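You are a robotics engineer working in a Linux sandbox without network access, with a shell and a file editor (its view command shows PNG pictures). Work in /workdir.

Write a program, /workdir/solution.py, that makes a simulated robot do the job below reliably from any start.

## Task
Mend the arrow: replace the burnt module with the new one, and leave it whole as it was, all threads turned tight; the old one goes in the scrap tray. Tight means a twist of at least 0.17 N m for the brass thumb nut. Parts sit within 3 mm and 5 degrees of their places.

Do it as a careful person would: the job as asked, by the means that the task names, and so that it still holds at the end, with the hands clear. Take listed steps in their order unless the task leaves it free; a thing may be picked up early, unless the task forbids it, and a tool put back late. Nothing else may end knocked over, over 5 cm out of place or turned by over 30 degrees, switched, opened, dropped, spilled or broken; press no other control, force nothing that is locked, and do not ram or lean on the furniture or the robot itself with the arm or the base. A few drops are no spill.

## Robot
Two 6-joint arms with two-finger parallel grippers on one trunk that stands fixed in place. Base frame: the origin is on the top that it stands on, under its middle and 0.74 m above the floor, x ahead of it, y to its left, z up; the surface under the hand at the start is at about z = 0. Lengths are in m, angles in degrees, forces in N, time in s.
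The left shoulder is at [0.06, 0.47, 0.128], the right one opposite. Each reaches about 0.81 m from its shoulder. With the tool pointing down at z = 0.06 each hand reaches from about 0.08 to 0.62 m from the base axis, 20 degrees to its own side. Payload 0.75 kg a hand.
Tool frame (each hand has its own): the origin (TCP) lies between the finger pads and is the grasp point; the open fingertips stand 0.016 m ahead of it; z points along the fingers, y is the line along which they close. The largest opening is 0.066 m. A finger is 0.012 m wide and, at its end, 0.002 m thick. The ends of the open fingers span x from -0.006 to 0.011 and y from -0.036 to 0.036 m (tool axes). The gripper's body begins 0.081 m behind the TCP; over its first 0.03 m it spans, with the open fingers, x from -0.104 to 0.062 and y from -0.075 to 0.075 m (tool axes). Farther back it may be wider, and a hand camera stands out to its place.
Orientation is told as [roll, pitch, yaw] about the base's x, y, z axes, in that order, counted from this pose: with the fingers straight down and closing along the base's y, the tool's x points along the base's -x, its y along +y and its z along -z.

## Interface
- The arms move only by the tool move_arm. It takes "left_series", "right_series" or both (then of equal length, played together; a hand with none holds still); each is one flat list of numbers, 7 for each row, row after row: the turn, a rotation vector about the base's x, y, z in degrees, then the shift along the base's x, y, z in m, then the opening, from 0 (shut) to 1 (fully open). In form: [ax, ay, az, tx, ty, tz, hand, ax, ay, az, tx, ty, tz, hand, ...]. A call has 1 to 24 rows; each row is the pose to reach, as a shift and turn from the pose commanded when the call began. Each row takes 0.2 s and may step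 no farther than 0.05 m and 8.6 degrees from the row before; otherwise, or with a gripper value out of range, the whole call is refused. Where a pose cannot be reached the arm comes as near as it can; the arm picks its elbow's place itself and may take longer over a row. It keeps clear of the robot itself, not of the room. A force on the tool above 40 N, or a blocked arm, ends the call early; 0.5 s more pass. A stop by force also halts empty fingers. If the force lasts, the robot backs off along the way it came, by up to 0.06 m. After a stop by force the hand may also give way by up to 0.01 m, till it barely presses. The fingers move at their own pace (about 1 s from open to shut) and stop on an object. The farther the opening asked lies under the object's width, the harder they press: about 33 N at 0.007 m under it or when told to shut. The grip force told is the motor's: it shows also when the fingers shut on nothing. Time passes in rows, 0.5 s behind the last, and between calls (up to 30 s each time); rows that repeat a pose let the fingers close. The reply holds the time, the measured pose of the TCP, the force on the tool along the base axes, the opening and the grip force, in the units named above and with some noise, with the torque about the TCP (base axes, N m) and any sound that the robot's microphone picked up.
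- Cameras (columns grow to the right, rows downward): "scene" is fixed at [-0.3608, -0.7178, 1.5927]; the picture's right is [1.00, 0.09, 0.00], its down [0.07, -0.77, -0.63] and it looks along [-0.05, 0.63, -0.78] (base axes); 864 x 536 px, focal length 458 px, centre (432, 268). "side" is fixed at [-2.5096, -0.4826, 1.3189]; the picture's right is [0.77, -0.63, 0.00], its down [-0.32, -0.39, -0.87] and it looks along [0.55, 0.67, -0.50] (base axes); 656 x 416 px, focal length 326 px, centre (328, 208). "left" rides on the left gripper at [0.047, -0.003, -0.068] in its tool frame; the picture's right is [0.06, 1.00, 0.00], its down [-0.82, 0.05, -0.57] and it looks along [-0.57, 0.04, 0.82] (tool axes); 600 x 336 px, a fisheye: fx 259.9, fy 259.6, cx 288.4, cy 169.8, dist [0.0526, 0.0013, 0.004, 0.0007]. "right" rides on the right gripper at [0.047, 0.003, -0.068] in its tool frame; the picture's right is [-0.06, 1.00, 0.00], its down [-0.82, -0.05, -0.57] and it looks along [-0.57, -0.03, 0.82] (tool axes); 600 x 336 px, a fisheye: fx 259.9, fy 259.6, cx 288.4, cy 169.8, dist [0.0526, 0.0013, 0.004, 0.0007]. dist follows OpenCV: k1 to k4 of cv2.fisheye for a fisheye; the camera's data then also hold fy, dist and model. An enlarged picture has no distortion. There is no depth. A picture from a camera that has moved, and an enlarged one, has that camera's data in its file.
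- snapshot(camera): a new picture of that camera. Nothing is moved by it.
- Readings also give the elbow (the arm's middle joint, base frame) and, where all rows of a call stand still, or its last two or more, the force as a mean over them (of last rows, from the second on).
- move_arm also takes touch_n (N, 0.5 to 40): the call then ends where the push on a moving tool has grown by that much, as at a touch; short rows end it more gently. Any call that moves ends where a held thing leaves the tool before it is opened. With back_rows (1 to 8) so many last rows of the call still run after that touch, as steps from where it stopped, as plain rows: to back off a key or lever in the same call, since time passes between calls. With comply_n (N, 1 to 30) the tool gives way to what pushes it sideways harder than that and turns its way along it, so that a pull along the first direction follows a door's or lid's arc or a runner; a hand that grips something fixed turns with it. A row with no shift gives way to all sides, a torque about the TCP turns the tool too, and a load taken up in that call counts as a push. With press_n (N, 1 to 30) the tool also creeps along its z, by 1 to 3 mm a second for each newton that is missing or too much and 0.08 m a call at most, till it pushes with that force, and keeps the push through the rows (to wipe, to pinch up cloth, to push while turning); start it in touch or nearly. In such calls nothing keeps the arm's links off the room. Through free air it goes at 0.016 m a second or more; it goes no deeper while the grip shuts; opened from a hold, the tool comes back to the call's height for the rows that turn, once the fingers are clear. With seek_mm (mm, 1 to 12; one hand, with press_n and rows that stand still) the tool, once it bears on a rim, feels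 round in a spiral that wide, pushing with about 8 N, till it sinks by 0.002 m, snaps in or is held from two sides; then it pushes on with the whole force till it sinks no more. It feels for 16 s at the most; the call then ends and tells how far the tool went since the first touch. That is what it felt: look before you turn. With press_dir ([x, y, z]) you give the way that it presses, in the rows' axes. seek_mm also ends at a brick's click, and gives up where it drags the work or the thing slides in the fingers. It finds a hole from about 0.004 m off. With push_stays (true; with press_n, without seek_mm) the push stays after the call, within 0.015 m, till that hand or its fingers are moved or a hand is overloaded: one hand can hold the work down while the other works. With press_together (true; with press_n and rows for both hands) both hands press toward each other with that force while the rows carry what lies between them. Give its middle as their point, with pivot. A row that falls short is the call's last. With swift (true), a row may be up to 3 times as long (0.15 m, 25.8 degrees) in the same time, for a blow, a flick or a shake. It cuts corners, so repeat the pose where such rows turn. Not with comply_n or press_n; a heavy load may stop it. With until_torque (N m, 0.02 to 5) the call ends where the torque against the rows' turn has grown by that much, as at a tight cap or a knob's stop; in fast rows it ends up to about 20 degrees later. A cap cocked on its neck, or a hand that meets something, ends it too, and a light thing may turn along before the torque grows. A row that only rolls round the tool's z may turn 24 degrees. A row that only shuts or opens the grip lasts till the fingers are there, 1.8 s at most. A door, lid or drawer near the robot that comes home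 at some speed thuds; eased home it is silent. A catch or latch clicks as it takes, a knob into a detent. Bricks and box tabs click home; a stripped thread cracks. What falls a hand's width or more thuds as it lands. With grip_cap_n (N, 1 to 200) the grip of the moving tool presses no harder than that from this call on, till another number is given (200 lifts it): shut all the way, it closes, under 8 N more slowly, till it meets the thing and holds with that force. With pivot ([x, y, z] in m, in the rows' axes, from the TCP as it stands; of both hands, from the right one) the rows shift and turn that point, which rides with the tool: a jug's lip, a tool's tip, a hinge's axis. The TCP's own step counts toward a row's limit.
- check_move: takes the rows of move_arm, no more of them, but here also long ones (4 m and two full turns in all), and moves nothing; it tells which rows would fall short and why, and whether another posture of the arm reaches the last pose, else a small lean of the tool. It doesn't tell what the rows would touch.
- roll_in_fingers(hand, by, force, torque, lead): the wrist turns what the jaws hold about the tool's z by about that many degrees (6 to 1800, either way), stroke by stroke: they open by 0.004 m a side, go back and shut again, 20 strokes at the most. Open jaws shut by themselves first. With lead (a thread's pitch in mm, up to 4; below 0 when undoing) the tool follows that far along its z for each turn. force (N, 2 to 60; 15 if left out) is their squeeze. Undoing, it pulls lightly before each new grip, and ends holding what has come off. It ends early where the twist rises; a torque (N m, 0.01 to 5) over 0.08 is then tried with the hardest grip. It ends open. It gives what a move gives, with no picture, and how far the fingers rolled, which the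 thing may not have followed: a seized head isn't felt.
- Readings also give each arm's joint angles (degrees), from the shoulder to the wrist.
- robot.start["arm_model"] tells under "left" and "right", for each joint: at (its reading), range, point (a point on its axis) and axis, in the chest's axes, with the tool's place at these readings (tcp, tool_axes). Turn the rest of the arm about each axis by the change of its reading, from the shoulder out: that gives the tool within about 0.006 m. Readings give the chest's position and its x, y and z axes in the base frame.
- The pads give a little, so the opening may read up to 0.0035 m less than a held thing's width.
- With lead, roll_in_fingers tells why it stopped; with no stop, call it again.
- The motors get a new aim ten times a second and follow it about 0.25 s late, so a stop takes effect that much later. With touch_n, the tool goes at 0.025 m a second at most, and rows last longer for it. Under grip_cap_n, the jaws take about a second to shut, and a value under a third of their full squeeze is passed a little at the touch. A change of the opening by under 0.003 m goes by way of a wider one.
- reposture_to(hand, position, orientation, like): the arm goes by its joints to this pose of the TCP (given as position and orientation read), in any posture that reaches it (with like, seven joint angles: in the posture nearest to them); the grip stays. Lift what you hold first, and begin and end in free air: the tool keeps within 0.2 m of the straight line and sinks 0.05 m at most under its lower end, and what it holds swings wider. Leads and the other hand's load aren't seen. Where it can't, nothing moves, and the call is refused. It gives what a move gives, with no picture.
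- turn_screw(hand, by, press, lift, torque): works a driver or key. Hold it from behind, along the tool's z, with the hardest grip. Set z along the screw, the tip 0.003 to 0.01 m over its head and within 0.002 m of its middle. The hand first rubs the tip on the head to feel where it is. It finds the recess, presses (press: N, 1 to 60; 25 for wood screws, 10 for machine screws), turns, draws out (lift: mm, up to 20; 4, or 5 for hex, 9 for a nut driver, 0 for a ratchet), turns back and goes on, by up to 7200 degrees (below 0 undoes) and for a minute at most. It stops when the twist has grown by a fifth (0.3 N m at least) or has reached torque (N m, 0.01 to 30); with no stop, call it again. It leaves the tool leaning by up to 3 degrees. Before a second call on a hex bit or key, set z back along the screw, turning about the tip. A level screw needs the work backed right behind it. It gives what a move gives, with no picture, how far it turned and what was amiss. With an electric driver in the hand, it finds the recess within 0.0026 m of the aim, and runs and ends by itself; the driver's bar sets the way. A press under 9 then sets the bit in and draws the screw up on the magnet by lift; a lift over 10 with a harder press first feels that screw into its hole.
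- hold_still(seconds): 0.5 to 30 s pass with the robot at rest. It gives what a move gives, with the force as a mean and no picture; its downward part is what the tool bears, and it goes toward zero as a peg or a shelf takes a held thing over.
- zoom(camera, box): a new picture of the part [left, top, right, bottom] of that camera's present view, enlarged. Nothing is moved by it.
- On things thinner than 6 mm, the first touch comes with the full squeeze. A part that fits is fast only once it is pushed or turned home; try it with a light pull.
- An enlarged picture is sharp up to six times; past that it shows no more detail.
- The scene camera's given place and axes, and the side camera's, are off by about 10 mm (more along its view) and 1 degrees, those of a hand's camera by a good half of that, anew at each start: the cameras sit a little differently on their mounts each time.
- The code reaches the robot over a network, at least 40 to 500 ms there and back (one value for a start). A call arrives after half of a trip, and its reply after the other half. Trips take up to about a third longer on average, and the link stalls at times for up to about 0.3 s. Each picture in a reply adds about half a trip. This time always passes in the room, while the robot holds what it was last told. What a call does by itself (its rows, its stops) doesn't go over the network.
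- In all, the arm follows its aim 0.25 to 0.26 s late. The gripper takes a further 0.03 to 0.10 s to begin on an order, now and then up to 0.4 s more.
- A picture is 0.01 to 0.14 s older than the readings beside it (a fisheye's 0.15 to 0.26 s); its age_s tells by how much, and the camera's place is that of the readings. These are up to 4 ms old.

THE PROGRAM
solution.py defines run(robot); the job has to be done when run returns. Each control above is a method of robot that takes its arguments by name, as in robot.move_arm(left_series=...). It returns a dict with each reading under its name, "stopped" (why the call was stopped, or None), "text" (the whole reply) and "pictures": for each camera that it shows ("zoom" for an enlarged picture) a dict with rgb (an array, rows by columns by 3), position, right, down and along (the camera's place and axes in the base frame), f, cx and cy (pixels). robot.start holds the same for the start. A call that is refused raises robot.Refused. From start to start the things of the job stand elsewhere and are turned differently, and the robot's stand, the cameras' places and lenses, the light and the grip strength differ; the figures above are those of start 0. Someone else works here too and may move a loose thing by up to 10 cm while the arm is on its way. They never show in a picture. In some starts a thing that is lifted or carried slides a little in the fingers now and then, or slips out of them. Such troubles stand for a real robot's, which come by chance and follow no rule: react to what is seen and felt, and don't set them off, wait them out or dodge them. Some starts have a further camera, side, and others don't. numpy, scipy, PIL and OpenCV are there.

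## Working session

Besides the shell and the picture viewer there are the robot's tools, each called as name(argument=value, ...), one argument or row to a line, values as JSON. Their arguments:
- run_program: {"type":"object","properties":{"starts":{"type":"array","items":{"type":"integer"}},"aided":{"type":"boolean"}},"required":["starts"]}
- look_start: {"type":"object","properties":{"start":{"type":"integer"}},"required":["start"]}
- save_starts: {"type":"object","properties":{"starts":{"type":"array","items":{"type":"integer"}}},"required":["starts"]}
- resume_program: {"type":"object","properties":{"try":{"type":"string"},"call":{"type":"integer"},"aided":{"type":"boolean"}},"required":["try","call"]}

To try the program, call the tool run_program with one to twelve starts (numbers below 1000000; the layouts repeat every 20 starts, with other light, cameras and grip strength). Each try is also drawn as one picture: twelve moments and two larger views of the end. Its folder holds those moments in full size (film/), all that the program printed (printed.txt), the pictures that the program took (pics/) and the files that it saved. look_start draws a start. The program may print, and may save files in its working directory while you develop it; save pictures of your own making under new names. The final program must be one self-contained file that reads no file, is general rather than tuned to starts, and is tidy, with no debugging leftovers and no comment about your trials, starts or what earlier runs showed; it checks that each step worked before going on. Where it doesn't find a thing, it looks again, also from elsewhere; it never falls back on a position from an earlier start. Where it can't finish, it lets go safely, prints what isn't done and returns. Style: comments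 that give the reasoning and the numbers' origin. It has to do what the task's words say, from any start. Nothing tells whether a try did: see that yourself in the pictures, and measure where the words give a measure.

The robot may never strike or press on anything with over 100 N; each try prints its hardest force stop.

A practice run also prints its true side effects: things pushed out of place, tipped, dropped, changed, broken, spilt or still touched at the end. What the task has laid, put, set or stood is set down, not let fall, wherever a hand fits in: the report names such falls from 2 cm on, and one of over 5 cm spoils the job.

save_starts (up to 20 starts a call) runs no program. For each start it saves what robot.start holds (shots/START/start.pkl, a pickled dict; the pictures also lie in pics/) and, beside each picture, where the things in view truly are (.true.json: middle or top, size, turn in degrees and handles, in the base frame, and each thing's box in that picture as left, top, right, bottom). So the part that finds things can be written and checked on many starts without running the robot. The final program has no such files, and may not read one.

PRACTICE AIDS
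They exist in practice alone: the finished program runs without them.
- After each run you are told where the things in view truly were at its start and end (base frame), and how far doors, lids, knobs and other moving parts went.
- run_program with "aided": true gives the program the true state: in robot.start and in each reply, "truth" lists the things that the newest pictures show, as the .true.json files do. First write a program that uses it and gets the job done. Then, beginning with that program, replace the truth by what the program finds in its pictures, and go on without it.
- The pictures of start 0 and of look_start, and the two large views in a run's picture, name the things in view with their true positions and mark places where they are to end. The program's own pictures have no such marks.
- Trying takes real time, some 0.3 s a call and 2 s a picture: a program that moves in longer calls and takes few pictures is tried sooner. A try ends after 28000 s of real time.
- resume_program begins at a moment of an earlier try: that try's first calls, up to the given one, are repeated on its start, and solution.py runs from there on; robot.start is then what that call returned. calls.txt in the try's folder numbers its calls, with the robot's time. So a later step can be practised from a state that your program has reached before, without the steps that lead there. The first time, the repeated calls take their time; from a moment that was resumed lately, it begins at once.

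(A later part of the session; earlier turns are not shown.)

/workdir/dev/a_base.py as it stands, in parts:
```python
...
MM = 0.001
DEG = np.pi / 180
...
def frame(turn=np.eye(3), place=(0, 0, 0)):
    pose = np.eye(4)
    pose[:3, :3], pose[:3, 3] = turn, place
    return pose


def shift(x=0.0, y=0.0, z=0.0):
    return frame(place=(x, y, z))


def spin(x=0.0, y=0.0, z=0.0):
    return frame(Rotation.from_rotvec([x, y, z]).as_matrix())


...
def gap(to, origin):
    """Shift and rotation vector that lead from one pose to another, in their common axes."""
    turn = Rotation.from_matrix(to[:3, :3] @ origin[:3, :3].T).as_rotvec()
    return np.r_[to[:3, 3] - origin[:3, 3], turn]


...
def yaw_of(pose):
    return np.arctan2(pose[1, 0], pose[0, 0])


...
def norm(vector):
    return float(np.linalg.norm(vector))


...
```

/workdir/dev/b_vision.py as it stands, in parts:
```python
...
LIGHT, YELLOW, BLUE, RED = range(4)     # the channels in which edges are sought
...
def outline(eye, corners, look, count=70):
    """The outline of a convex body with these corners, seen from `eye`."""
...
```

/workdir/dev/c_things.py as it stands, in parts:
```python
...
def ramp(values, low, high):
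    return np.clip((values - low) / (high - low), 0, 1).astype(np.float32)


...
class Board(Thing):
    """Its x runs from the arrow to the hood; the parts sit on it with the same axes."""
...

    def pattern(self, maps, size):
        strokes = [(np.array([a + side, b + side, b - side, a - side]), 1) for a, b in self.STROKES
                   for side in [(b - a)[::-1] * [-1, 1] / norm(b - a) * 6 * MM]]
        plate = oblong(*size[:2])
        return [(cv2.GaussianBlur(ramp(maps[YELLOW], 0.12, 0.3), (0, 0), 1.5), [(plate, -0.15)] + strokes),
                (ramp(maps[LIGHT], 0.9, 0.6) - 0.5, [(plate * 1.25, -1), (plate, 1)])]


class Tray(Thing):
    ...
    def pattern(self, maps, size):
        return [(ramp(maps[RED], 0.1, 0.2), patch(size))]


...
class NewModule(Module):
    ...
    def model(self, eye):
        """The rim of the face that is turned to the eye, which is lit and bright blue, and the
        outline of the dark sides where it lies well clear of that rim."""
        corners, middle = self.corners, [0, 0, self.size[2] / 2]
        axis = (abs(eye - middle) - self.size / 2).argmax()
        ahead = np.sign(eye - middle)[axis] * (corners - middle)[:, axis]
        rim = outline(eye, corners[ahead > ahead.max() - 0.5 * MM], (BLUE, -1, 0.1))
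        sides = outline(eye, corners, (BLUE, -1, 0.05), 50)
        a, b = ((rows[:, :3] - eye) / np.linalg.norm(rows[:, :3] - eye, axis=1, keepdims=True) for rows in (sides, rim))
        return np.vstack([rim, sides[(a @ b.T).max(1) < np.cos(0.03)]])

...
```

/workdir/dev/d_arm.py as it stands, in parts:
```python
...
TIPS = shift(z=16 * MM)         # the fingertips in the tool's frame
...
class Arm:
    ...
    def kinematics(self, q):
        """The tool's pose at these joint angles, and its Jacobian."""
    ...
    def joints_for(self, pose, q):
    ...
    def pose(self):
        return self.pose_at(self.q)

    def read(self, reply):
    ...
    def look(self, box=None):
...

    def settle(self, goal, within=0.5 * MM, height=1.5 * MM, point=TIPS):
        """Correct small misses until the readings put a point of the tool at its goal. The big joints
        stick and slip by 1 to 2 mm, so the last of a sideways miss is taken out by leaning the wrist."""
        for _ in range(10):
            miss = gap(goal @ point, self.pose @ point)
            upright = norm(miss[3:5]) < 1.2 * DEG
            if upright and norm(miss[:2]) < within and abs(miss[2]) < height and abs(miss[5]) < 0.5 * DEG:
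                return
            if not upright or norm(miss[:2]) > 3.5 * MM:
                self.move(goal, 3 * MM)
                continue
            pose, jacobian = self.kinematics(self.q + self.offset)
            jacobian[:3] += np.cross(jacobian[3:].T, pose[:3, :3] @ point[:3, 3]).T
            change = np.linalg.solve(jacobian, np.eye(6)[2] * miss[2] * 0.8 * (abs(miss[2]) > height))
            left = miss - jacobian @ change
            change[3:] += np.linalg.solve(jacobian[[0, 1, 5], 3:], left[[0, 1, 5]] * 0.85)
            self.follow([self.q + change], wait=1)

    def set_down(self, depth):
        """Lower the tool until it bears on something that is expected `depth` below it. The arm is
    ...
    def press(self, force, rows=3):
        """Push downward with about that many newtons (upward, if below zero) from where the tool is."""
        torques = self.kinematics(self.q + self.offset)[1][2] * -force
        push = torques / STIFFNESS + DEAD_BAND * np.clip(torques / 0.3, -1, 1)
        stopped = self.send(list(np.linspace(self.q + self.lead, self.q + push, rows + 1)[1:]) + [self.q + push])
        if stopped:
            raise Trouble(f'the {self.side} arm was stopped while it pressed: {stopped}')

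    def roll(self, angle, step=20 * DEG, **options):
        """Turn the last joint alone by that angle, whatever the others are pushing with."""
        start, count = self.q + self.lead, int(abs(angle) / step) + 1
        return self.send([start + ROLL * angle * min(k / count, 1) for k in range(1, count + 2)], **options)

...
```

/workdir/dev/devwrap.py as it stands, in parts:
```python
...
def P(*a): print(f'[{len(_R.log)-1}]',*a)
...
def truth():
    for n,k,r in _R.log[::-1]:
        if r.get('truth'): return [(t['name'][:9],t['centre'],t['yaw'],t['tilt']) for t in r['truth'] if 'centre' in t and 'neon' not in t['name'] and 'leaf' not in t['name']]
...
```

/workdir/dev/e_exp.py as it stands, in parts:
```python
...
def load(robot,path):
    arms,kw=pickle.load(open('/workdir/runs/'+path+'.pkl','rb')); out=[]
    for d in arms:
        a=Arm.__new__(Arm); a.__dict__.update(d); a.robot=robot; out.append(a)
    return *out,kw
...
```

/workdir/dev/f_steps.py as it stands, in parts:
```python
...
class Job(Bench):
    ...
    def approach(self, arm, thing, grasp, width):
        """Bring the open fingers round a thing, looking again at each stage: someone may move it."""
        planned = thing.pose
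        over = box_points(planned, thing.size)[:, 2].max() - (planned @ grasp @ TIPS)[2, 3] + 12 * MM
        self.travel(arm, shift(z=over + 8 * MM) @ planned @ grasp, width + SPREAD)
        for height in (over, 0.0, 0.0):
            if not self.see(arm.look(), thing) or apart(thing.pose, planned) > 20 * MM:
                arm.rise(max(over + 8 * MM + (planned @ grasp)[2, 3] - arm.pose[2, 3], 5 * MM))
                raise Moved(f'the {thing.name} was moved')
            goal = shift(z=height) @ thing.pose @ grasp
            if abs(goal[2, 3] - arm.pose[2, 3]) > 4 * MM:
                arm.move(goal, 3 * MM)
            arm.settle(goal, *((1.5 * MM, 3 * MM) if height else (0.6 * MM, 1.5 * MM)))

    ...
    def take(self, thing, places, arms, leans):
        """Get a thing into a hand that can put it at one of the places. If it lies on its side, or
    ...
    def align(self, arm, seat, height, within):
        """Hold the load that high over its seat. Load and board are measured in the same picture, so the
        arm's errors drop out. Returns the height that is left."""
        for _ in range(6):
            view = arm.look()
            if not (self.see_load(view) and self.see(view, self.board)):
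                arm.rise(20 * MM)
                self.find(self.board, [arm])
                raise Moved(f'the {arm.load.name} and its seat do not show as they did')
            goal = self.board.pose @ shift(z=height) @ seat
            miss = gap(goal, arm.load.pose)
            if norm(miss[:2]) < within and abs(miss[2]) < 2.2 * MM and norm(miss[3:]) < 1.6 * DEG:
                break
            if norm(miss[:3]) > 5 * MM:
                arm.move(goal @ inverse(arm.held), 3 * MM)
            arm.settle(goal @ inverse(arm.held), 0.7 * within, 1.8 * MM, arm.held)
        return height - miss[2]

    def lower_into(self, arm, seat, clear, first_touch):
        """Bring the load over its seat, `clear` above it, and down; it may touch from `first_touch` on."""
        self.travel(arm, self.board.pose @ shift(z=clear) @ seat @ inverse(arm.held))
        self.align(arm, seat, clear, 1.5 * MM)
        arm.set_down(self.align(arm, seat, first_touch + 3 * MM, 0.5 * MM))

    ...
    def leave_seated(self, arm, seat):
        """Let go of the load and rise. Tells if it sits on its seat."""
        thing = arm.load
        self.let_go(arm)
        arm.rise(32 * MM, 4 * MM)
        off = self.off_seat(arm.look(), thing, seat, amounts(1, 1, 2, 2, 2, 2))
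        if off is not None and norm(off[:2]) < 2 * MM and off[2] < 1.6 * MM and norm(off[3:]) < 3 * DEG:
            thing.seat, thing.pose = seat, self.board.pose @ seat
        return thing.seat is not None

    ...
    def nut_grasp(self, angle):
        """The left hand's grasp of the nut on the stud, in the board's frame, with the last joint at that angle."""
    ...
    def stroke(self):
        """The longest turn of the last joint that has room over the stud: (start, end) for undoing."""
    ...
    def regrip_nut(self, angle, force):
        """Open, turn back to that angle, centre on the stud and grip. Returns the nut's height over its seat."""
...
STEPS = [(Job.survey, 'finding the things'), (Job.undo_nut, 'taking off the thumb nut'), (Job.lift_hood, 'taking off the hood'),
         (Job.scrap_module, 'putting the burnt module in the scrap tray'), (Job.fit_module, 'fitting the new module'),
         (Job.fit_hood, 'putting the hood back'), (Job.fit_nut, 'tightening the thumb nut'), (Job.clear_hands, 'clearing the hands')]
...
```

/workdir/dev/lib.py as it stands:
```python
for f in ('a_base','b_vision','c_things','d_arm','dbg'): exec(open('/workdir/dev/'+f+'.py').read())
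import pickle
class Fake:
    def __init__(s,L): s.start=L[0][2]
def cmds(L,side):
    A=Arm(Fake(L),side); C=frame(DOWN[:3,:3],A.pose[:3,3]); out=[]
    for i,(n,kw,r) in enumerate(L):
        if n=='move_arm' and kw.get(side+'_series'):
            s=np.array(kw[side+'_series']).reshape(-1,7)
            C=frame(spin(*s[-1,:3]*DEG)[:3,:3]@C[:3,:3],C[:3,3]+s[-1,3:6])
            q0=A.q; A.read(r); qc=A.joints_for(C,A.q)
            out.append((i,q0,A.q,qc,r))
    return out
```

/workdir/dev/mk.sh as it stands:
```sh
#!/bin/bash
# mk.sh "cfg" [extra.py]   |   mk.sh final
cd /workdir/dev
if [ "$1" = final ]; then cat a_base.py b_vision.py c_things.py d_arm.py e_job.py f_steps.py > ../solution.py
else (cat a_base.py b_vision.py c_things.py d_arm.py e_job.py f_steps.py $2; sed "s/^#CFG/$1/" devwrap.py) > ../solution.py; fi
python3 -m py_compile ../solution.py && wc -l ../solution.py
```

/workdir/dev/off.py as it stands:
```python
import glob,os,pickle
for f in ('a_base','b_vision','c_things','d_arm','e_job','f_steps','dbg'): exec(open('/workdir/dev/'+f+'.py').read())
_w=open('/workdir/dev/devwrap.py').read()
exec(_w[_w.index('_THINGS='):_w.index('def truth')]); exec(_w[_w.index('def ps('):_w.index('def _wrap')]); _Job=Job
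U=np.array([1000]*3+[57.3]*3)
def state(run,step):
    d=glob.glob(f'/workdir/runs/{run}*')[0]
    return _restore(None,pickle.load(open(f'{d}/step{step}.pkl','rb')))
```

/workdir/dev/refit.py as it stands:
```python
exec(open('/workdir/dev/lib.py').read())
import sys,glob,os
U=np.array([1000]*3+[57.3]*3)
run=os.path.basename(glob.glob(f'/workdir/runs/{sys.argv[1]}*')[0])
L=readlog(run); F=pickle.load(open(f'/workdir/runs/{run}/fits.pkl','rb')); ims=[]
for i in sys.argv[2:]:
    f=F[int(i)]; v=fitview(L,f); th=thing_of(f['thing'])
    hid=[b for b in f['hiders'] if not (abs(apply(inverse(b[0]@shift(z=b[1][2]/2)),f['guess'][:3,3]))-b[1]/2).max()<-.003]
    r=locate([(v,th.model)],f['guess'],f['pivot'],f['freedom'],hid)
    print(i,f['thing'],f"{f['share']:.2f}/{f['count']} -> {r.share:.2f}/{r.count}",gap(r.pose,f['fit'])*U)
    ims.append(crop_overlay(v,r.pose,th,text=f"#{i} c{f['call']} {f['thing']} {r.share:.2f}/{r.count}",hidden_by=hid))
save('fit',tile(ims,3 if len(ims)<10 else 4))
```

View /workdir/pics/fit.png

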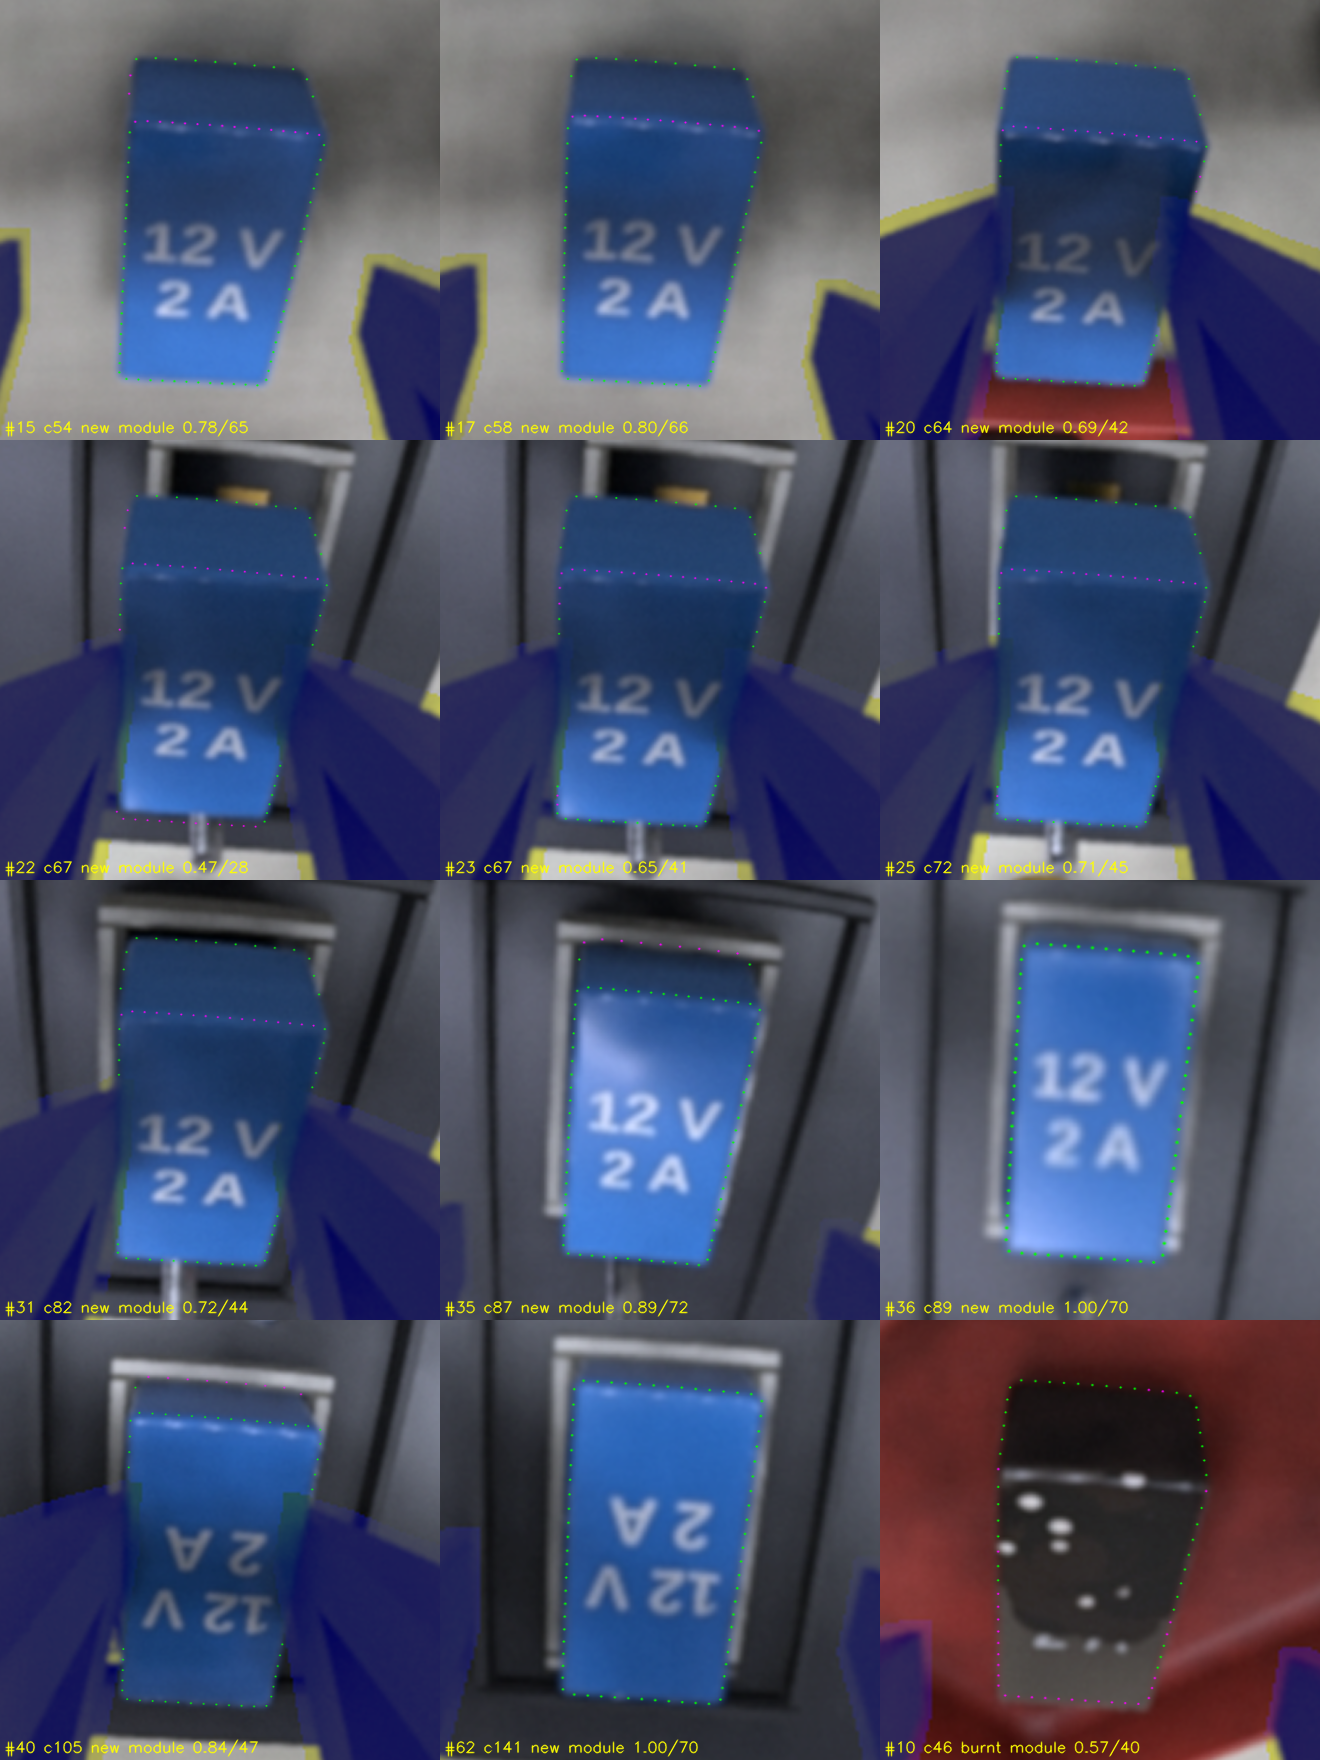

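```bash
cd /workdir/dev; python3 - <<'EOF'
s=open('c_things.py').read()
old=s[s.index('        """The rim of the face that is turned to the eye'):s.index("    def pattern(self, maps, size):\n        return [(ramp(maps[BLUE], 0.15")]
new='''        """Its outline. A side seen at a grazing angle is dull, so there the rim of the near face stands in."""
        corners, middle = self.corners, [0, 0, self.size[2] / 2]
        axis = (abs(eye - middle) - self.size / 2).argmax()
        near = corners[(eye - middle)[axis] * (corners - middle)[:, axis] > 0]
        rim, whole = (outline(eye, points, (BLUE, -1, 0.06)) for points in (near, corners))
        a, b = ((rows[:, :3] - eye) / np.linalg.norm(rows[:, :3] - eye, axis=1, keepdims=True) for rows in (rim, whole))
        close = a @ b.T > np.cos(0.03)
        return np.vstack([rim[close.any(1)], whole[~close.any(0)]])

'''
s=s.replace(old,new); open('c_things.py','w').write(s)
EOF
python3 refit.py 024 14 15 17 20 23 25 31 35 36 37 40 62; python3 refit.py 020 16 20 21 26 29 30 33 34 37 38 39 42 44 45 | cut -c1-40
cat > t32.py <<'EOF'
exec(open('off.py').read())
import sys
j=state(sys.argv[2],int(sys.argv[3])); A=j.left
L=pickle.load(open(glob.glob(f'/workdir/runs/{sys.argv[1]}*/log.pkl')[0],'rb')); C=A.kinematics(A.command)[0]; qc0=A.command
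for i,(n,kw,r) in enumerate(L):
    if n=='move_arm' and kw.get('left_series'):
        q0=A.q; p0=A.pose@TIPS; A.load=None; A.read(r); s=np.array(kw['left_series']).reshape(-1,7)
        C=frame(spin(*s[-1,:3]*DEG)[:3,:3]@C[:3,:3],C[:3,3]+s[-1,3:6]); qc=A.joints_for(C,qc0)
        if int(sys.argv[4])<=i<=int(sys.argv[5]): print(i,len(s),'dcmd',(qc-qc0)/DEG,'dq',(A.q-q0)/DEG,'tip',(A.pose@TIPS)[:3,3]*1000,'dtip',gap(A.pose@TIPS,p0)*U)
        qc0=qc
EOF
python3 t32.py 024 023 2 67 84;python3 t32.py 024 023 2 118 137
```

```text
14 new module 1.00/70 -> 1.00/70 [ 0.94  0.11 -1.86 -0.04  0.05 -0.01]
15 new module 0.78/65 -> 1.00/75 [ 0.49  0.11 -0.69 -0.11 -0.16 -0.05]
17 new module 0.80/66 -> 1.00/75 [ 0.54  0.07 -0.82 -0.06 -0.05  0.05]
20 new module 0.69/42 -> 0.92/47 [ 0.03  0.02 -0.02 -0.02  0.17 -0.06]
23 new module 0.65/41 -> 0.94/49 [-0.14 -0.03 -0.19 -0.23  0.39 -0.1 ]
25 new module 0.71/45 -> 0.94/49 [-0.24 -0.17 -0.33 -0.2   0.47 -0.15]
31 new module 0.72/44 -> 0.94/50 [-0.23 -0.13 -0.31 -0.09  0.47 -0.08]
35 new module 0.89/72 -> 0.95/70 [-1.12 -0.72 -1.39  0.67 -0.91  0.15]
36 new module 1.00/70 -> 1.00/70 [-0.7  -0.53 -2.    0.04 -0.02 -0.13]
37 new module 0.95/70 -> 1.00/70 [ 0.79  0.58 -1.65 -0.01 -0.05 -0.01]
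40 new module 0.84/47 -> 1.00/48 [ 0.84  0.57 -1.06 -0.04  0.1   0.03]
62 new module 1.00/70 -> 1.00/70 [ 0.77  0.42 -1.46 -0.23 -0.14  0.03]
16 new module 0.69/48 -> 0.97/70 [-0.92 
20 new module 0.73/51 -> 0.83/64 [ 1.69 
21 new module 0.76/53 -> 0.94/66 [ 3.13 
26 new module 0.51/36 -> 1.00/70 [-0.24 
29 new module 0.71/50 -> 0.62/45 [ 3.02 
30 new module 0.73/51 -> 0.57/43 [ 1.9  
33 new module 0.50/35 -> 0.49/43 [-0.01 
34 new module 0.76/53 -> 0.61/54 [-0.62 
37 new module 0.49/34 -> 0.53/37 [-2.51 
38 new module 0.80/56 -> 0.69/48 [-1.84 
39 new module 0.81/57 -> 1.00/70 [-0.44 
42 new module 0.83/58 -> 0.66/46 [-1.74 
44 new module 0.76/53 -> 0.65/50 [-0.22 
45 new module 0.86/60 -> 0.85/74 [ 0.07 
68 4 dcmd [-1.32  1.58 -2.59  2.62  1.98 -2.87] dq [-1.08  1.63 -1.91  2.42  1.91 -2.77] tip [272.43  94.74  45.16] dtip [ 1.57 -3.52 -0.95 -0.78  2.55 -1.  ]
69 2 dcmd [-0.   -0.    0.   -0.21 -0.38  0.49] dq [-0.06  0.44 -0.62 -0.04 -0.16  0.1 ] tip [275.17  92.25  44.55] dtip [ 2.74 -2.49 -0.61 -0.2  -0.23  0.19]
70 2 dcmd [-0.   -1.33 -0.12 -0.05  0.79  0.19] dq [-0.08 -0.13  0.01 -0.04  0.97  0.26] tip [273.37  95.17  45.76] dtip [-1.8   2.93  1.21  0.66  0.59  0.06]
71 2 dcmd [ 0.    0.   -0.    0.26 -0.33 -0.62] dq [-0.02 -0.05 -0.03  0.16 -0.16 -0.43] tip [273.66  94.19  46.35] dtip [ 0.29 -0.99  0.59 -0.37 -0.09 -0.29]
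74 7 dcmd [ 0.43  2.03  1.57  0.17 -2.19 -0.49] dq [-0.02  0.75  0.84  0.13 -1.96 -0.45] tip [274.83  93.47  36.46] dtip [ 1.17 -0.72 -9.88 -0.26 -0.34  0.15]
75 2 dcmd [ 0.    0.15  0.13  0.2  -0.01 -0.16] dq [ 0.01  0.03  0.43  0.05 -0.37 -0.05] tip [274.    94.38  34.27] dtip [-0.83  0.92 -2.19  0.08  0.05  0.06]
76 2 dcmd [-0.    0.   -0.    0.17 -0.02 -0.2 ] dq [ 0.01  0.02  0.04  0.01 -0.05 -0.01] tip [273.89  94.38  33.97] dtip [-0.1 -0.  -0.3 -0.   0.  -0. ]
77 2 dcmd [ 0.    0.   -0.    0.15 -0.07 -0.19] dq [-0.02 -0.01  0.02  0.5  -0.15 -0.04] tip [273.18  92.98  34.35] dtip [-0.72 -1.4   0.38 -0.37  0.25  0.26]
78 2 dcmd [-0.    0.   -0.   -0.35  0.14 -0.2 ] dq [ 0.01  0.08 -0.02 -0.06  0.5  -0.46] tip [271.92  94.43  33.96] dtip [-1.26  1.45 -0.39  0.3   0.28 -0.61]
79 2 dcmd [-0.   -0.    0.   -0.2  -0.42  0.6 ] dq [-0.02 -0.01  0.07 -0.3  -0.52 -0.01] tip [273.85  94.15  33.27] dtip [ 1.94 -0.28 -0.69 -0.15 -0.53  0.01]
80 2 dcmd [ 0.    0.   -0.    0.22  0.    0.15] dq [ 0.    0.02  0.01  0.02 -0.09  0.17] tip [273.95  93.94  33.07] dtip [ 0.1  -0.22 -0.2  -0.01 -0.    0.2 ]
81 2 dcmd [-0.   -0.   -0.    0.08  0.05  0.  ] dq [ 0.01 -0.    0.02  0.   -0.02  0.  ] tip [273.85  93.93  32.97] dtip [-0.1 -0.  -0.1 -0.   0.  -0. ]
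83 7 dcmd [ 0.    0.98  0.82  0.21 -1.55 -0.9 ] dq [-0.12  0.36  0.62  0.4  -0.99 -0.39] tip [273.62  94.27  27.57] dtip [-0.23  0.34 -5.4  -0.19  0.14  0.19]
84 3 dcmd [-0.11 -0.53 -0.05  0.07  0.5   0.12] dq [-0. -0.  0. -0. -0. -0.] tip [273.62  94.27  27.57] dtip [ 0.  0. -0.  0.  0.  0.]
119 6 dcmd [-0.18  2.06  0.8   0.12 -1.6  -0.21] dq [-0.1   0.75  0.84  0.04 -1.48 -0.1 ] tip [274.57  94.39  31.89] dtip [ 0.19  0.98 -9.51  0.07  0.07  0.04]
120 2 dcmd [-0.    0.   -0.    0.08 -0.13 -0.11] dq [-0.01  0.24  0.05 -0.   -0.09  0.08] tip [274.44  94.74  29.89] dtip [-0.13  0.35 -2.    0.17  0.1   0.09]
121 2 dcmd [ 0.   -0.    0.    0.1  -0.21 -0.19] dq [-0.01  0.03  0.01  0.   -0.04 -0.01] tip [274.54  94.74  29.59] dtip [ 0.1 -0.  -0.3 -0.   0.  -0. ]
122 2 dcmd [ 0.   -0.    0.    0.12 -0.2  -0.2 ] dq [-0.01  0.01  0.03  0.03 -0.54 -0.13] tip [275.45  93.19  29.39] dtip [ 0.92 -1.55 -0.2  -0.44 -0.23 -0.1 ]
123 2 dcmd [-0.    0.   -0.    0.12  0.27 -0.11] dq [-0.01  0.02  0.12  0.44  0.28 -0.32] tip [273.31  94.09  28.63] dtip [-2.15  0.9  -0.75  0.17  0.55 -0.11]
124 2 dcmd [-0.   -1.29 -0.41 -0.36  0.07  0.55] dq [-0.08 -0.19  0.04 -0.34 -0.07  0.19] tip [274.92  94.65  29.87] dtip [ 1.61  0.57  1.24 -0.04 -0.36  0.11]
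125 2 dcmd [-0.    0.   -0.    0.31 -0.19 -0.55] dq [ 0.   -0.06  0.    0.   -0.05  0.  ] tip [275.03  94.43  30.27] dtip [ 0.11 -0.23  0.4  -0.09 -0.05  0.  ]
126 2 dcmd [-0.    0.   -0.    0.18 -0.07 -0.15] dq [ 0.02  0.03 -0.13  0.48  0.07 -0.9 ] tip [273.81  93.09  30.72] dtip [-1.22 -1.34  0.45 -0.25  0.32 -0.69]
127 2 dcmd [-0.   -0.    0.   -0.39  0.1   1.05] dq [-0.05 -0.06  0.04 -0.35 -0.24  0.81] tip [275.52  93.24  30.96] dtip [ 1.71  0.15  0.24 -0.06 -0.37  0.7 ]
128 2 dcmd [-0.    0.   -0.    0.25  0.21 -0.52] dq [-0.01 -0.   -0.07 -0.02  0.37  0.01] tip [275.11  94.13  31.26] dtip [-0.41  0.89  0.3   0.27  0.14 -0.  ]
129 2 dcmd [ 0.    0.   -0.    0.15 -0.07 -0.14] dq [-0.04 -0.03  0.02  0.59 -0.16 -0.41] tip [273.96  92.85  31.4 ] dtip [-1.14 -1.28  0.14 -0.4   0.35 -0.1 ]
131 2 dcmd [ 0.   -0.    0.   -0.48  0.19  0.66] dq [ 0.   -0.02 -0.09 -0.47  0.07  0.43] tip [275.39  93.37  31.95] dtip [ 1.43  0.52  0.55  0.18 -0.36  0.2 ]
132 2 dcmd [-0.    0.   -0.    0.15  0.2  -0.49] dq [-0.   -0.04  0.   -0.01  0.14  0.  ] tip [275.19  93.8   32.25] dtip [-0.2   0.43  0.3   0.09  0.05 -0.  ]
133 2 dcmd [ 0.    1.15  0.49  0.04 -0.22 -0.11] dq [-0.    0.04  0.02 -0.01  0.14 -0.  ] tip [274.88  94.46  31.85] dtip [-0.31  0.66 -0.4   0.18  0.09 -0.01]
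134 2 dcmd [-0.    0.   -0.    0.06 -0.07 -0.11] dq [-0.01  0.05 -0.06 -0.01  0.11 -0.  ] tip [274.87  94.59  31.75] dtip [-0.01  0.13 -0.1   0.09  0.05 -0.  ]
135 2 dcmd [ 0.   -0.   -0.    0.07 -0.1  -0.11] dq [-0.   -0.    0.05  0.01 -0.25 -0.01] tip [275.18  94.03  31.55] dtip [ 0.31 -0.56 -0.2  -0.18 -0.09  0.  ]
137 9 dcmd [ 0.    1.21  0.95  0.03 -2.06 -0.05] dq [ 0.01  0.59  0.92  0.07 -1.7  -0.11] tip [274.79  94.22  22.94] dtip [-0.39  0.19 -8.61 -0.19 -0.07 -0.05]
```

```bash
cd /workdir/dev; python3 - <<'EOF'
s=open('f_steps.py').read()
s=s.replace("arm.set_down(self.align(arm, seat, first_touch + 3 * MM, 0.5 * MM))","arm.set_down(self.align(arm, seat, first_touch + 4 * MM, 0.8 * MM))")
s=s.replace("self.align(arm, seat, clear, 1.5 * MM)","self.align(arm, seat, clear, 2 * MM)")
s=s.replace("0.7 * within, 1.8 * MM, arm.held)","0.75 * within, 2 * MM, arm.held)")
s=s.replace("abs(miss[2]) < 2.2 * MM and","abs(miss[2]) < 2.6 * MM and")
s=s.replace("off[2] < 1.6 * MM and","off[2] < 1.8 * MM and")
s=s.replace("((1.5 * MM, 3 * MM) if height else (0.6 * MM, 1.5 * MM))","((2 * MM, 3 * MM) if height else (0.8 * MM, 1.5 * MM))")
open('f_steps.py','w').write(s)
s=open('d_arm.py').read()
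s=s.replace("def settle(self, goal, within=0.5 * MM,","def settle(self, goal, within=0.7 * MM,")
s=s.replace("abs(miss[5]) < 0.5 * DEG:","abs(miss[5]) < 0.7 * DEG:")
open('d_arm.py','w').write(s)
EOF
./mk.sh "RESUME=('024_start16',3);UNTIL=5"
```

```text
1751 ../solution.py
```

resume_program(
  try="024_start16",
  call=242,
  aided=true,
)

```text
start 16: the program ran to its end; ended at 685 s after 90 calls; force stops 0; side effects: none; picture: runs/025_start16/film.png
truly, at the start (base frame, m): arrow sign board middle [0.227, 0.157, 0.024], turned -63.0 degrees; grey hood middle [0.261, 0.09, 0.026], turned -63.0 degrees; new module middle [0.163, -0.119, 0.01], turned 80.0 degrees; brass thumb nut middle [0.239, 0.079, 0.047], turned -63.0 degrees; scrap tray top [0.276, -0.152, 0.004], turned 82.0 degrees; scrap tray middle [0.276, -0.152, 0.012], turned 82.0 degrees; arrow sign leaflet middle [0.571, -0.008, 0.133], turned -90.0 degrees; yellow neon reel middle [0.545, 0.405, 0.018], turned -138.0 degrees; blue neon vee middle [0.294, -0.315, 0.008], turned -86.0 degrees; orange neon curl middle [0.391, -0.34, 0.008], turned -98.0 degrees; long blue neon stroke middle [0.195, -0.315, 0.008], turned -93.0 degrees
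truly, at the end (base frame, m): arrow sign board middle [0.227, 0.154, 0.024], turned -64.0 degrees; grey hood middle [0.26, 0.087, 0.026], turned -64.0 degrees; brass thumb nut middle [0.158, 0.037, 0.007], turned 8.0 degrees; burnt module middle [0.278, -0.155, 0.014], turned 36.0 degrees; scrap tray top [0.276, -0.152, 0.004], turned 82.0 degrees; marked clear plate middle [0.27, -0.53, 0.005], turned -90.0 degrees; scrap tray middle [0.276, -0.152, 0.012], turned 82.0 degrees; blue neon vee middle [0.294, -0.315, 0.008], turned -86.0 degrees; long blue neon stroke middle [0.195, -0.315, 0.008], turned -93.0 degrees; orange neon curl middle [0.391, -0.34, 0.008], turned -98.0 degrees; arrow sign leaflet middle [0.571, -0.008, 0.133], turned -90.0 degrees; gel glue bottle middle [0.385, -0.725, 0.061], turned -90.0 degrees; cocktail sign leaflet middle [0.569, -0.53, 0.133], turned -90.0 degrees; yellow neon reel middle [0.545, 0.405, 0.018], turned -138.0 degrees
0.1) d=[-0.04  0.18  0.49  0.06 -0.04  0.03] 
[64]   settle [-0.24  0.46  0.51  0.49  0.11  0.01] 
[65] GRIP hood left 0.0472 (179.0,-36.6,25.7,y26.8,t0.6) 
[67]   fit#28 hood 0.95/126 (178.8,-35.4,14.0,y-63.2,t0.2) d=[-0.82  1.38 -0.09  0.04 -0.05  0.37] 
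[67]   held True [ -0.51  -0.06 -25.3 ] tilt 0.5 
[68] travel left (262.6,88.2,84.4,y26.3,t0.6) miss [-0.09  0.21  6.02 -0.33 -0.12  0.18] q [62. 18. 92.  3. 70. 91.] sag [-0.02 -0.36 -0.24  0.17 -0.97 -0.07] 
[69]   fit#29 hood 0.96/127 (261.9,88.1,65.3,y-63.5,t0.4) d=[-0.13 -0.12  0.13 -0.15  0.14  0.04] 
[69]   held True [ -0.67  -0.11 -25.17] tilt 0.6 
[69]   fit#30 sign 0.92/95 (228.5,155.9,0.3,y-63.8,t0.0) d=[-0.34  0.32  0.3   0.02  0.03 -0.05] 
[70]   settle [ 0.13 -0.67  0.88 -0.04  0.21  0.14] 
[71]   fit#31 hood 0.96/127 (261.8,87.9,60.2,y-63.7,t0.2) d=[ 0.   -0.03  0.01 -0.03 -0.02 -0.03] 
[71]   held True [ -0.68  -0.14 -25.16] tilt 0.7 
[71]   fit#32 sign 0.92/89 (228.2,156.0,0.3,y-63.8,t0.1) d=[-0.29  0.09  0.27  0.01  0.06 -0.  ] 
[71]   aligned 47.9 [ 0.88 -0.02 47.94 -0.17  0.02  0.12] 
[72]   fit#33 hood 0.96/127 (261.8,87.8,60.2,y-63.7,t0.2) d=[-0.01 -0.01  0.01 -0.03  0.01  0.02] 
[72]   held True [ -0.7   -0.15 -25.15] tilt 0.7 
[72]   fit#34 sign 0.92/89 (228.2,155.9,0.3,y-63.8,t0.1) d=[ 0.02 -0.03  0.32  0.02  0.05  0.01] 
[83]   settle [ 0.58 -0.    2.33  0.26 -0.32  0.41] 
[84]   fit#35 hood 0.90/119 (262.1,88.7,25.6,y-63.4,t0.5) d=[ 0.03  0.01 -0.    0.06 -0.05 -0.05] 
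[84]   held True [ -0.67  -0.16 -25.15] tilt 0.7 
[84]   fit#36 sign 0.90/64 (228.6,155.4,0.3,y-63.7,t0.1) d=[ 0.4  -0.5   0.29 -0.04  0.09  0.08] 
[84]   aligned 13.3 [-0.36  0.34 13.32  0.53  0.16  0.27] 
[85]   set_down 13.3 -> (262.6,88.9,37.7,y26.5,t0.7) F [ 1.  -2.4  6.3] load (262.2,88.7,12.6,y-63.5,t0.5) 
[86]   press left 6 -> (262.6,89.0,37.4,y26.5,t0.7) F [ 1.1 -4.3  7.6] other [-0.3  0.3 -0.6] 
[90]   fit#37 sign 0.92/102 (228.5,155.8,0.3,y-63.8,t0.1) d=[-0.17  0.4   0.28 -0.    0.06 -0.06] 
[90]   fit#38 hood 0.95/138 (261.5,89.0,12.4,y-63.6,t0.1) d=[-0.16  0.48  0.12 -0.11 -0.07  0.2 ] 
[90]   off_seat hood [-0.5   0.07  0.12  0.02 -0.13  0.2 ] 
[90] CHECKPOINT 5 fit_hood [('arrow sig', [0.227, 0.154, 0.024], -64.0, 0), ('grey hood', [0.26, 0.087, 0.026], -64.0, 0), ('new modul', [0.273, 0.093, 0.022], -63.0, 0), ('brass thu', [0.158, 0.037, 0.007], 8.0, 0), ('burnt mod', [0.278, -0.155, 0.014], 36.0, 0), ('marked cl', [0.27, -0.53, 0.005], -90.0, 0), ('scrap tra', [0.276, -0.152, 0.012], 82.0, 0)]
```

```bash
cd /workdir/dev; cat > x1.py <<'EOF'

def fit_nut(self):
    arm=self.left
    end,start=self.stroke()
    free=shift(z=6.2*MM)@Board.NUT
    def places(): return [self.board.pose@free@spin(z=y*DEG) for y in range(0,360,45)]
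    self.take(self.nut,places,[arm],(0,))
    seat=free@spin(z=yaw_of(self.nut_grasp(start)@arm.held))
    self.lower_into(arm,seat,16*MM,1*MM)
    P('MARK placed',truth())
    arm.roll(end-arm.q[5]); v=arm.look(); P('after stroke',[t for t in truth() if 'brass' in t[0]])
    self.nut.seat=shift(z=5.6*MM)@Board.NUT
    for k in range(12):
        h=self.regrip_nut(start,8)
        r=arm.roll(end-arm.q[5],until_torque=0.1)
        if r or h<self.tight+0.6*MM: break
    P('MARK bottomed')
    h=self.regrip_nut(start,200); arm.press(10)
    for k in range(14):
        arm.roll(np.sign(end-start)*0.5*DEG)
        if abs(arm.torque[2])>0.42: break
Job.fit_nut=fit_nut; STEPS[6]=(fit_nut,'x')
EOF
./mk.sh "RESUME=('025_start16',5);UNTIL=6" x1.py
```

```text
1773 ../solution.py
```

resume_program(
  try="025_start16",
  call=332,
  aided=true,
)

```text
start 16: the program ran to its end; ended at 882 s after 92 calls; force stops 0; side effects: arrow does not stay where it was left; picture: runs/026_start16/film.png
truly, at the start (base frame, m): arrow sign board middle [0.227, 0.157, 0.024], turned -63.0 degrees; grey hood middle [0.261, 0.09, 0.026], turned -63.0 degrees; new module middle [0.163, -0.119, 0.01], turned 80.0 degrees; brass thumb nut middle [0.239, 0.079, 0.047], turned -63.0 degrees; scrap tray top [0.276, -0.152, 0.004], turned 82.0 degrees; scrap tray middle [0.276, -0.152, 0.012], turned 82.0 degrees; arrow sign leaflet middle [0.571, -0.008, 0.133], turned -90.0 degrees; yellow neon reel middle [0.545, 0.405, 0.018], turned -138.0 degrees; blue neon vee middle [0.294, -0.315, 0.008], turned -86.0 degrees; orange neon curl middle [0.391, -0.34, 0.008], turned -98.0 degrees; long blue neon stroke middle [0.195, -0.315, 0.008], turned -93.0 degrees
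truly, at the end (base frame, m): arrow sign board middle [0.217, 0.162, 0.024], turned -69.0 degrees; grey hood middle [0.244, 0.093, 0.026], turned -69.0 degrees; brass thumb nut middle [0.22, 0.083, 0.047], turned -153.0 degrees; burnt module middle [0.278, -0.155, 0.014], turned 36.0 degrees; scrap tray top [0.276, -0.152, 0.004], turned 82.0 degrees; scrap tray middle [0.276, -0.152, 0.012], turned 82.0 degrees; marked clear plate middle [0.27, -0.53, 0.005], turned -90.0 degrees; blue neon vee middle [0.294, -0.315, 0.008], turned -86.0 degrees; long blue neon stroke middle [0.195, -0.315, 0.008], turned -93.0 degrees; orange neon curl middle [0.391, -0.34, 0.008], turned -98.0 degrees; arrow sign leaflet middle [0.571, -0.008, 0.133], turned -90.0 degrees; gel glue bottle middle [0.385, -0.725, 0.061], turned -90.0 degrees; cocktail sign leaflet middle [0.569, -0.53, 0.133], turned -90.0 degrees
 -0.11 -0.79  0.   -0.    0.  ] 
[68]   off_seat thumb nut [ 0.03 -0.2  -0.79  0.   -0.    0.  ] 
[71]   settle [ 0.09  0.55 -0.46  0.49  0.34  0.29] 
[72] GRIP thumb nut left 0.0241 (234.1,79.5,60.9,y77.1,t1.0) 
[72]   nut height 2.36 board (225.3,155.7,0.0,y-65.5,t0.5) 
[73]   roll -290 -> (231.5,79.0,60.3,y147.4,t1.1) J6 -144.7 lead -0.18 F [-0.3  0.3  3.3] T [0.05 0.01 0.12] op 0.0241 
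[78]   fit#23 sign 0.95/159 (224.9,156.6,0.2,y-65.8,t0.4) d=[-0.46  0.85  0.24 -0.31  0.3  -0.29] 
[78]   fit#24 thumb nut 0.85/69 (232.8,78.1,42.0,y-65.8,t0.4) d=[-0.23 -0.04 -0.93 -0.01  0.    0.  ] 
[78]   off_seat thumb nut [-0.06 -0.21 -0.93 -0.01 -0.01 -0.  ] 
[79]   settle [-0.04 -0.6  -0.58  0.42  0.15 -0.08] 
[80] GRIP thumb nut left 0.0248 (233.4,78.3,61.9,y76.4,t0.5) 
[80]   nut height 1.43 board (224.9,156.6,0.2,y-65.8,t0.4) 
[81]   roll -289 -> (232.6,78.5,62.4,y147.7,t0.7) J6 -144.3 lead -0.41 F [-2.4  2.8 -0.2] T [-0.12 -0.08  0.11] op 0.0248 
[86]   fit#25 sign 0.95/159 (224.9,156.4,-0.0,y-65.7,t0.5) d=[-0.05 -0.16 -0.01 -0.37  0.31  0.09] 
[86]   fit#26 thumb nut 0.85/69 (233.0,78.0,41.0,y-65.7,t0.5) d=[-0.21 -0.04 -0.91 -0.01 -0.01  0.  ] 
[86]   off_seat thumb nut [-0.05 -0.2  -0.91  0.   -0.01  0.  ] 
[89]   settle [-0.21  0.2  -0.53  0.5   0.34  0.05] 
[90] GRIP thumb nut left 0.0244 (233.2,79.7,59.5,y76.8,t0.9) 
[90]   nut height 0.52 board (224.9,156.4,-0.0,y-65.7,t0.5) 
[91]   STOP stopped in row 16 (left hand): the held thing left the tool; the commanded pose is now the measured one
[92]   STOP stopped in row 3 (left hand): the held thing left the tool; the commanded pose is now the measured one
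Traceback (most recent call last):
  File "solution.py", line 1764, in g
    try: f(job)
         ~^^^^^
  File "solution.py", line 1680, in fit_nut
    r=arm.roll(end-arm.q[5],until_torque=0.1)
  File "solution.py", line 1717, in g
    t=_tm.process_time(); r=f(self,*a,**k); m=show(self,r,*a,**k); t=_tm.process_time()-t
                            ~^^^^^^^^^^^^^
  File "solution.py", line 910, in roll
    return self.send([start + ROLL * angle * min(k / count, 1) for k in range(1, count + 2)], **options)
           ~~~~~~~~~^^^^^^^^^^^^^^^^^^^^^^^^^^^^^^^^^^^^^^^^^^^^^^^^^^^^^^^^^^^^^^^^^^^^^^^^^^^^^^^^^^^^
  File "solution.py", line 810, in send
    raise Slipped(f'the {thing.name} slipped out of the fingers')
<run_path>.Slipped: the thumb nut slipped out of the fingers
Stopped: the thumb nut slipped out of the fingers. Not done: x; clearing the hands.
```

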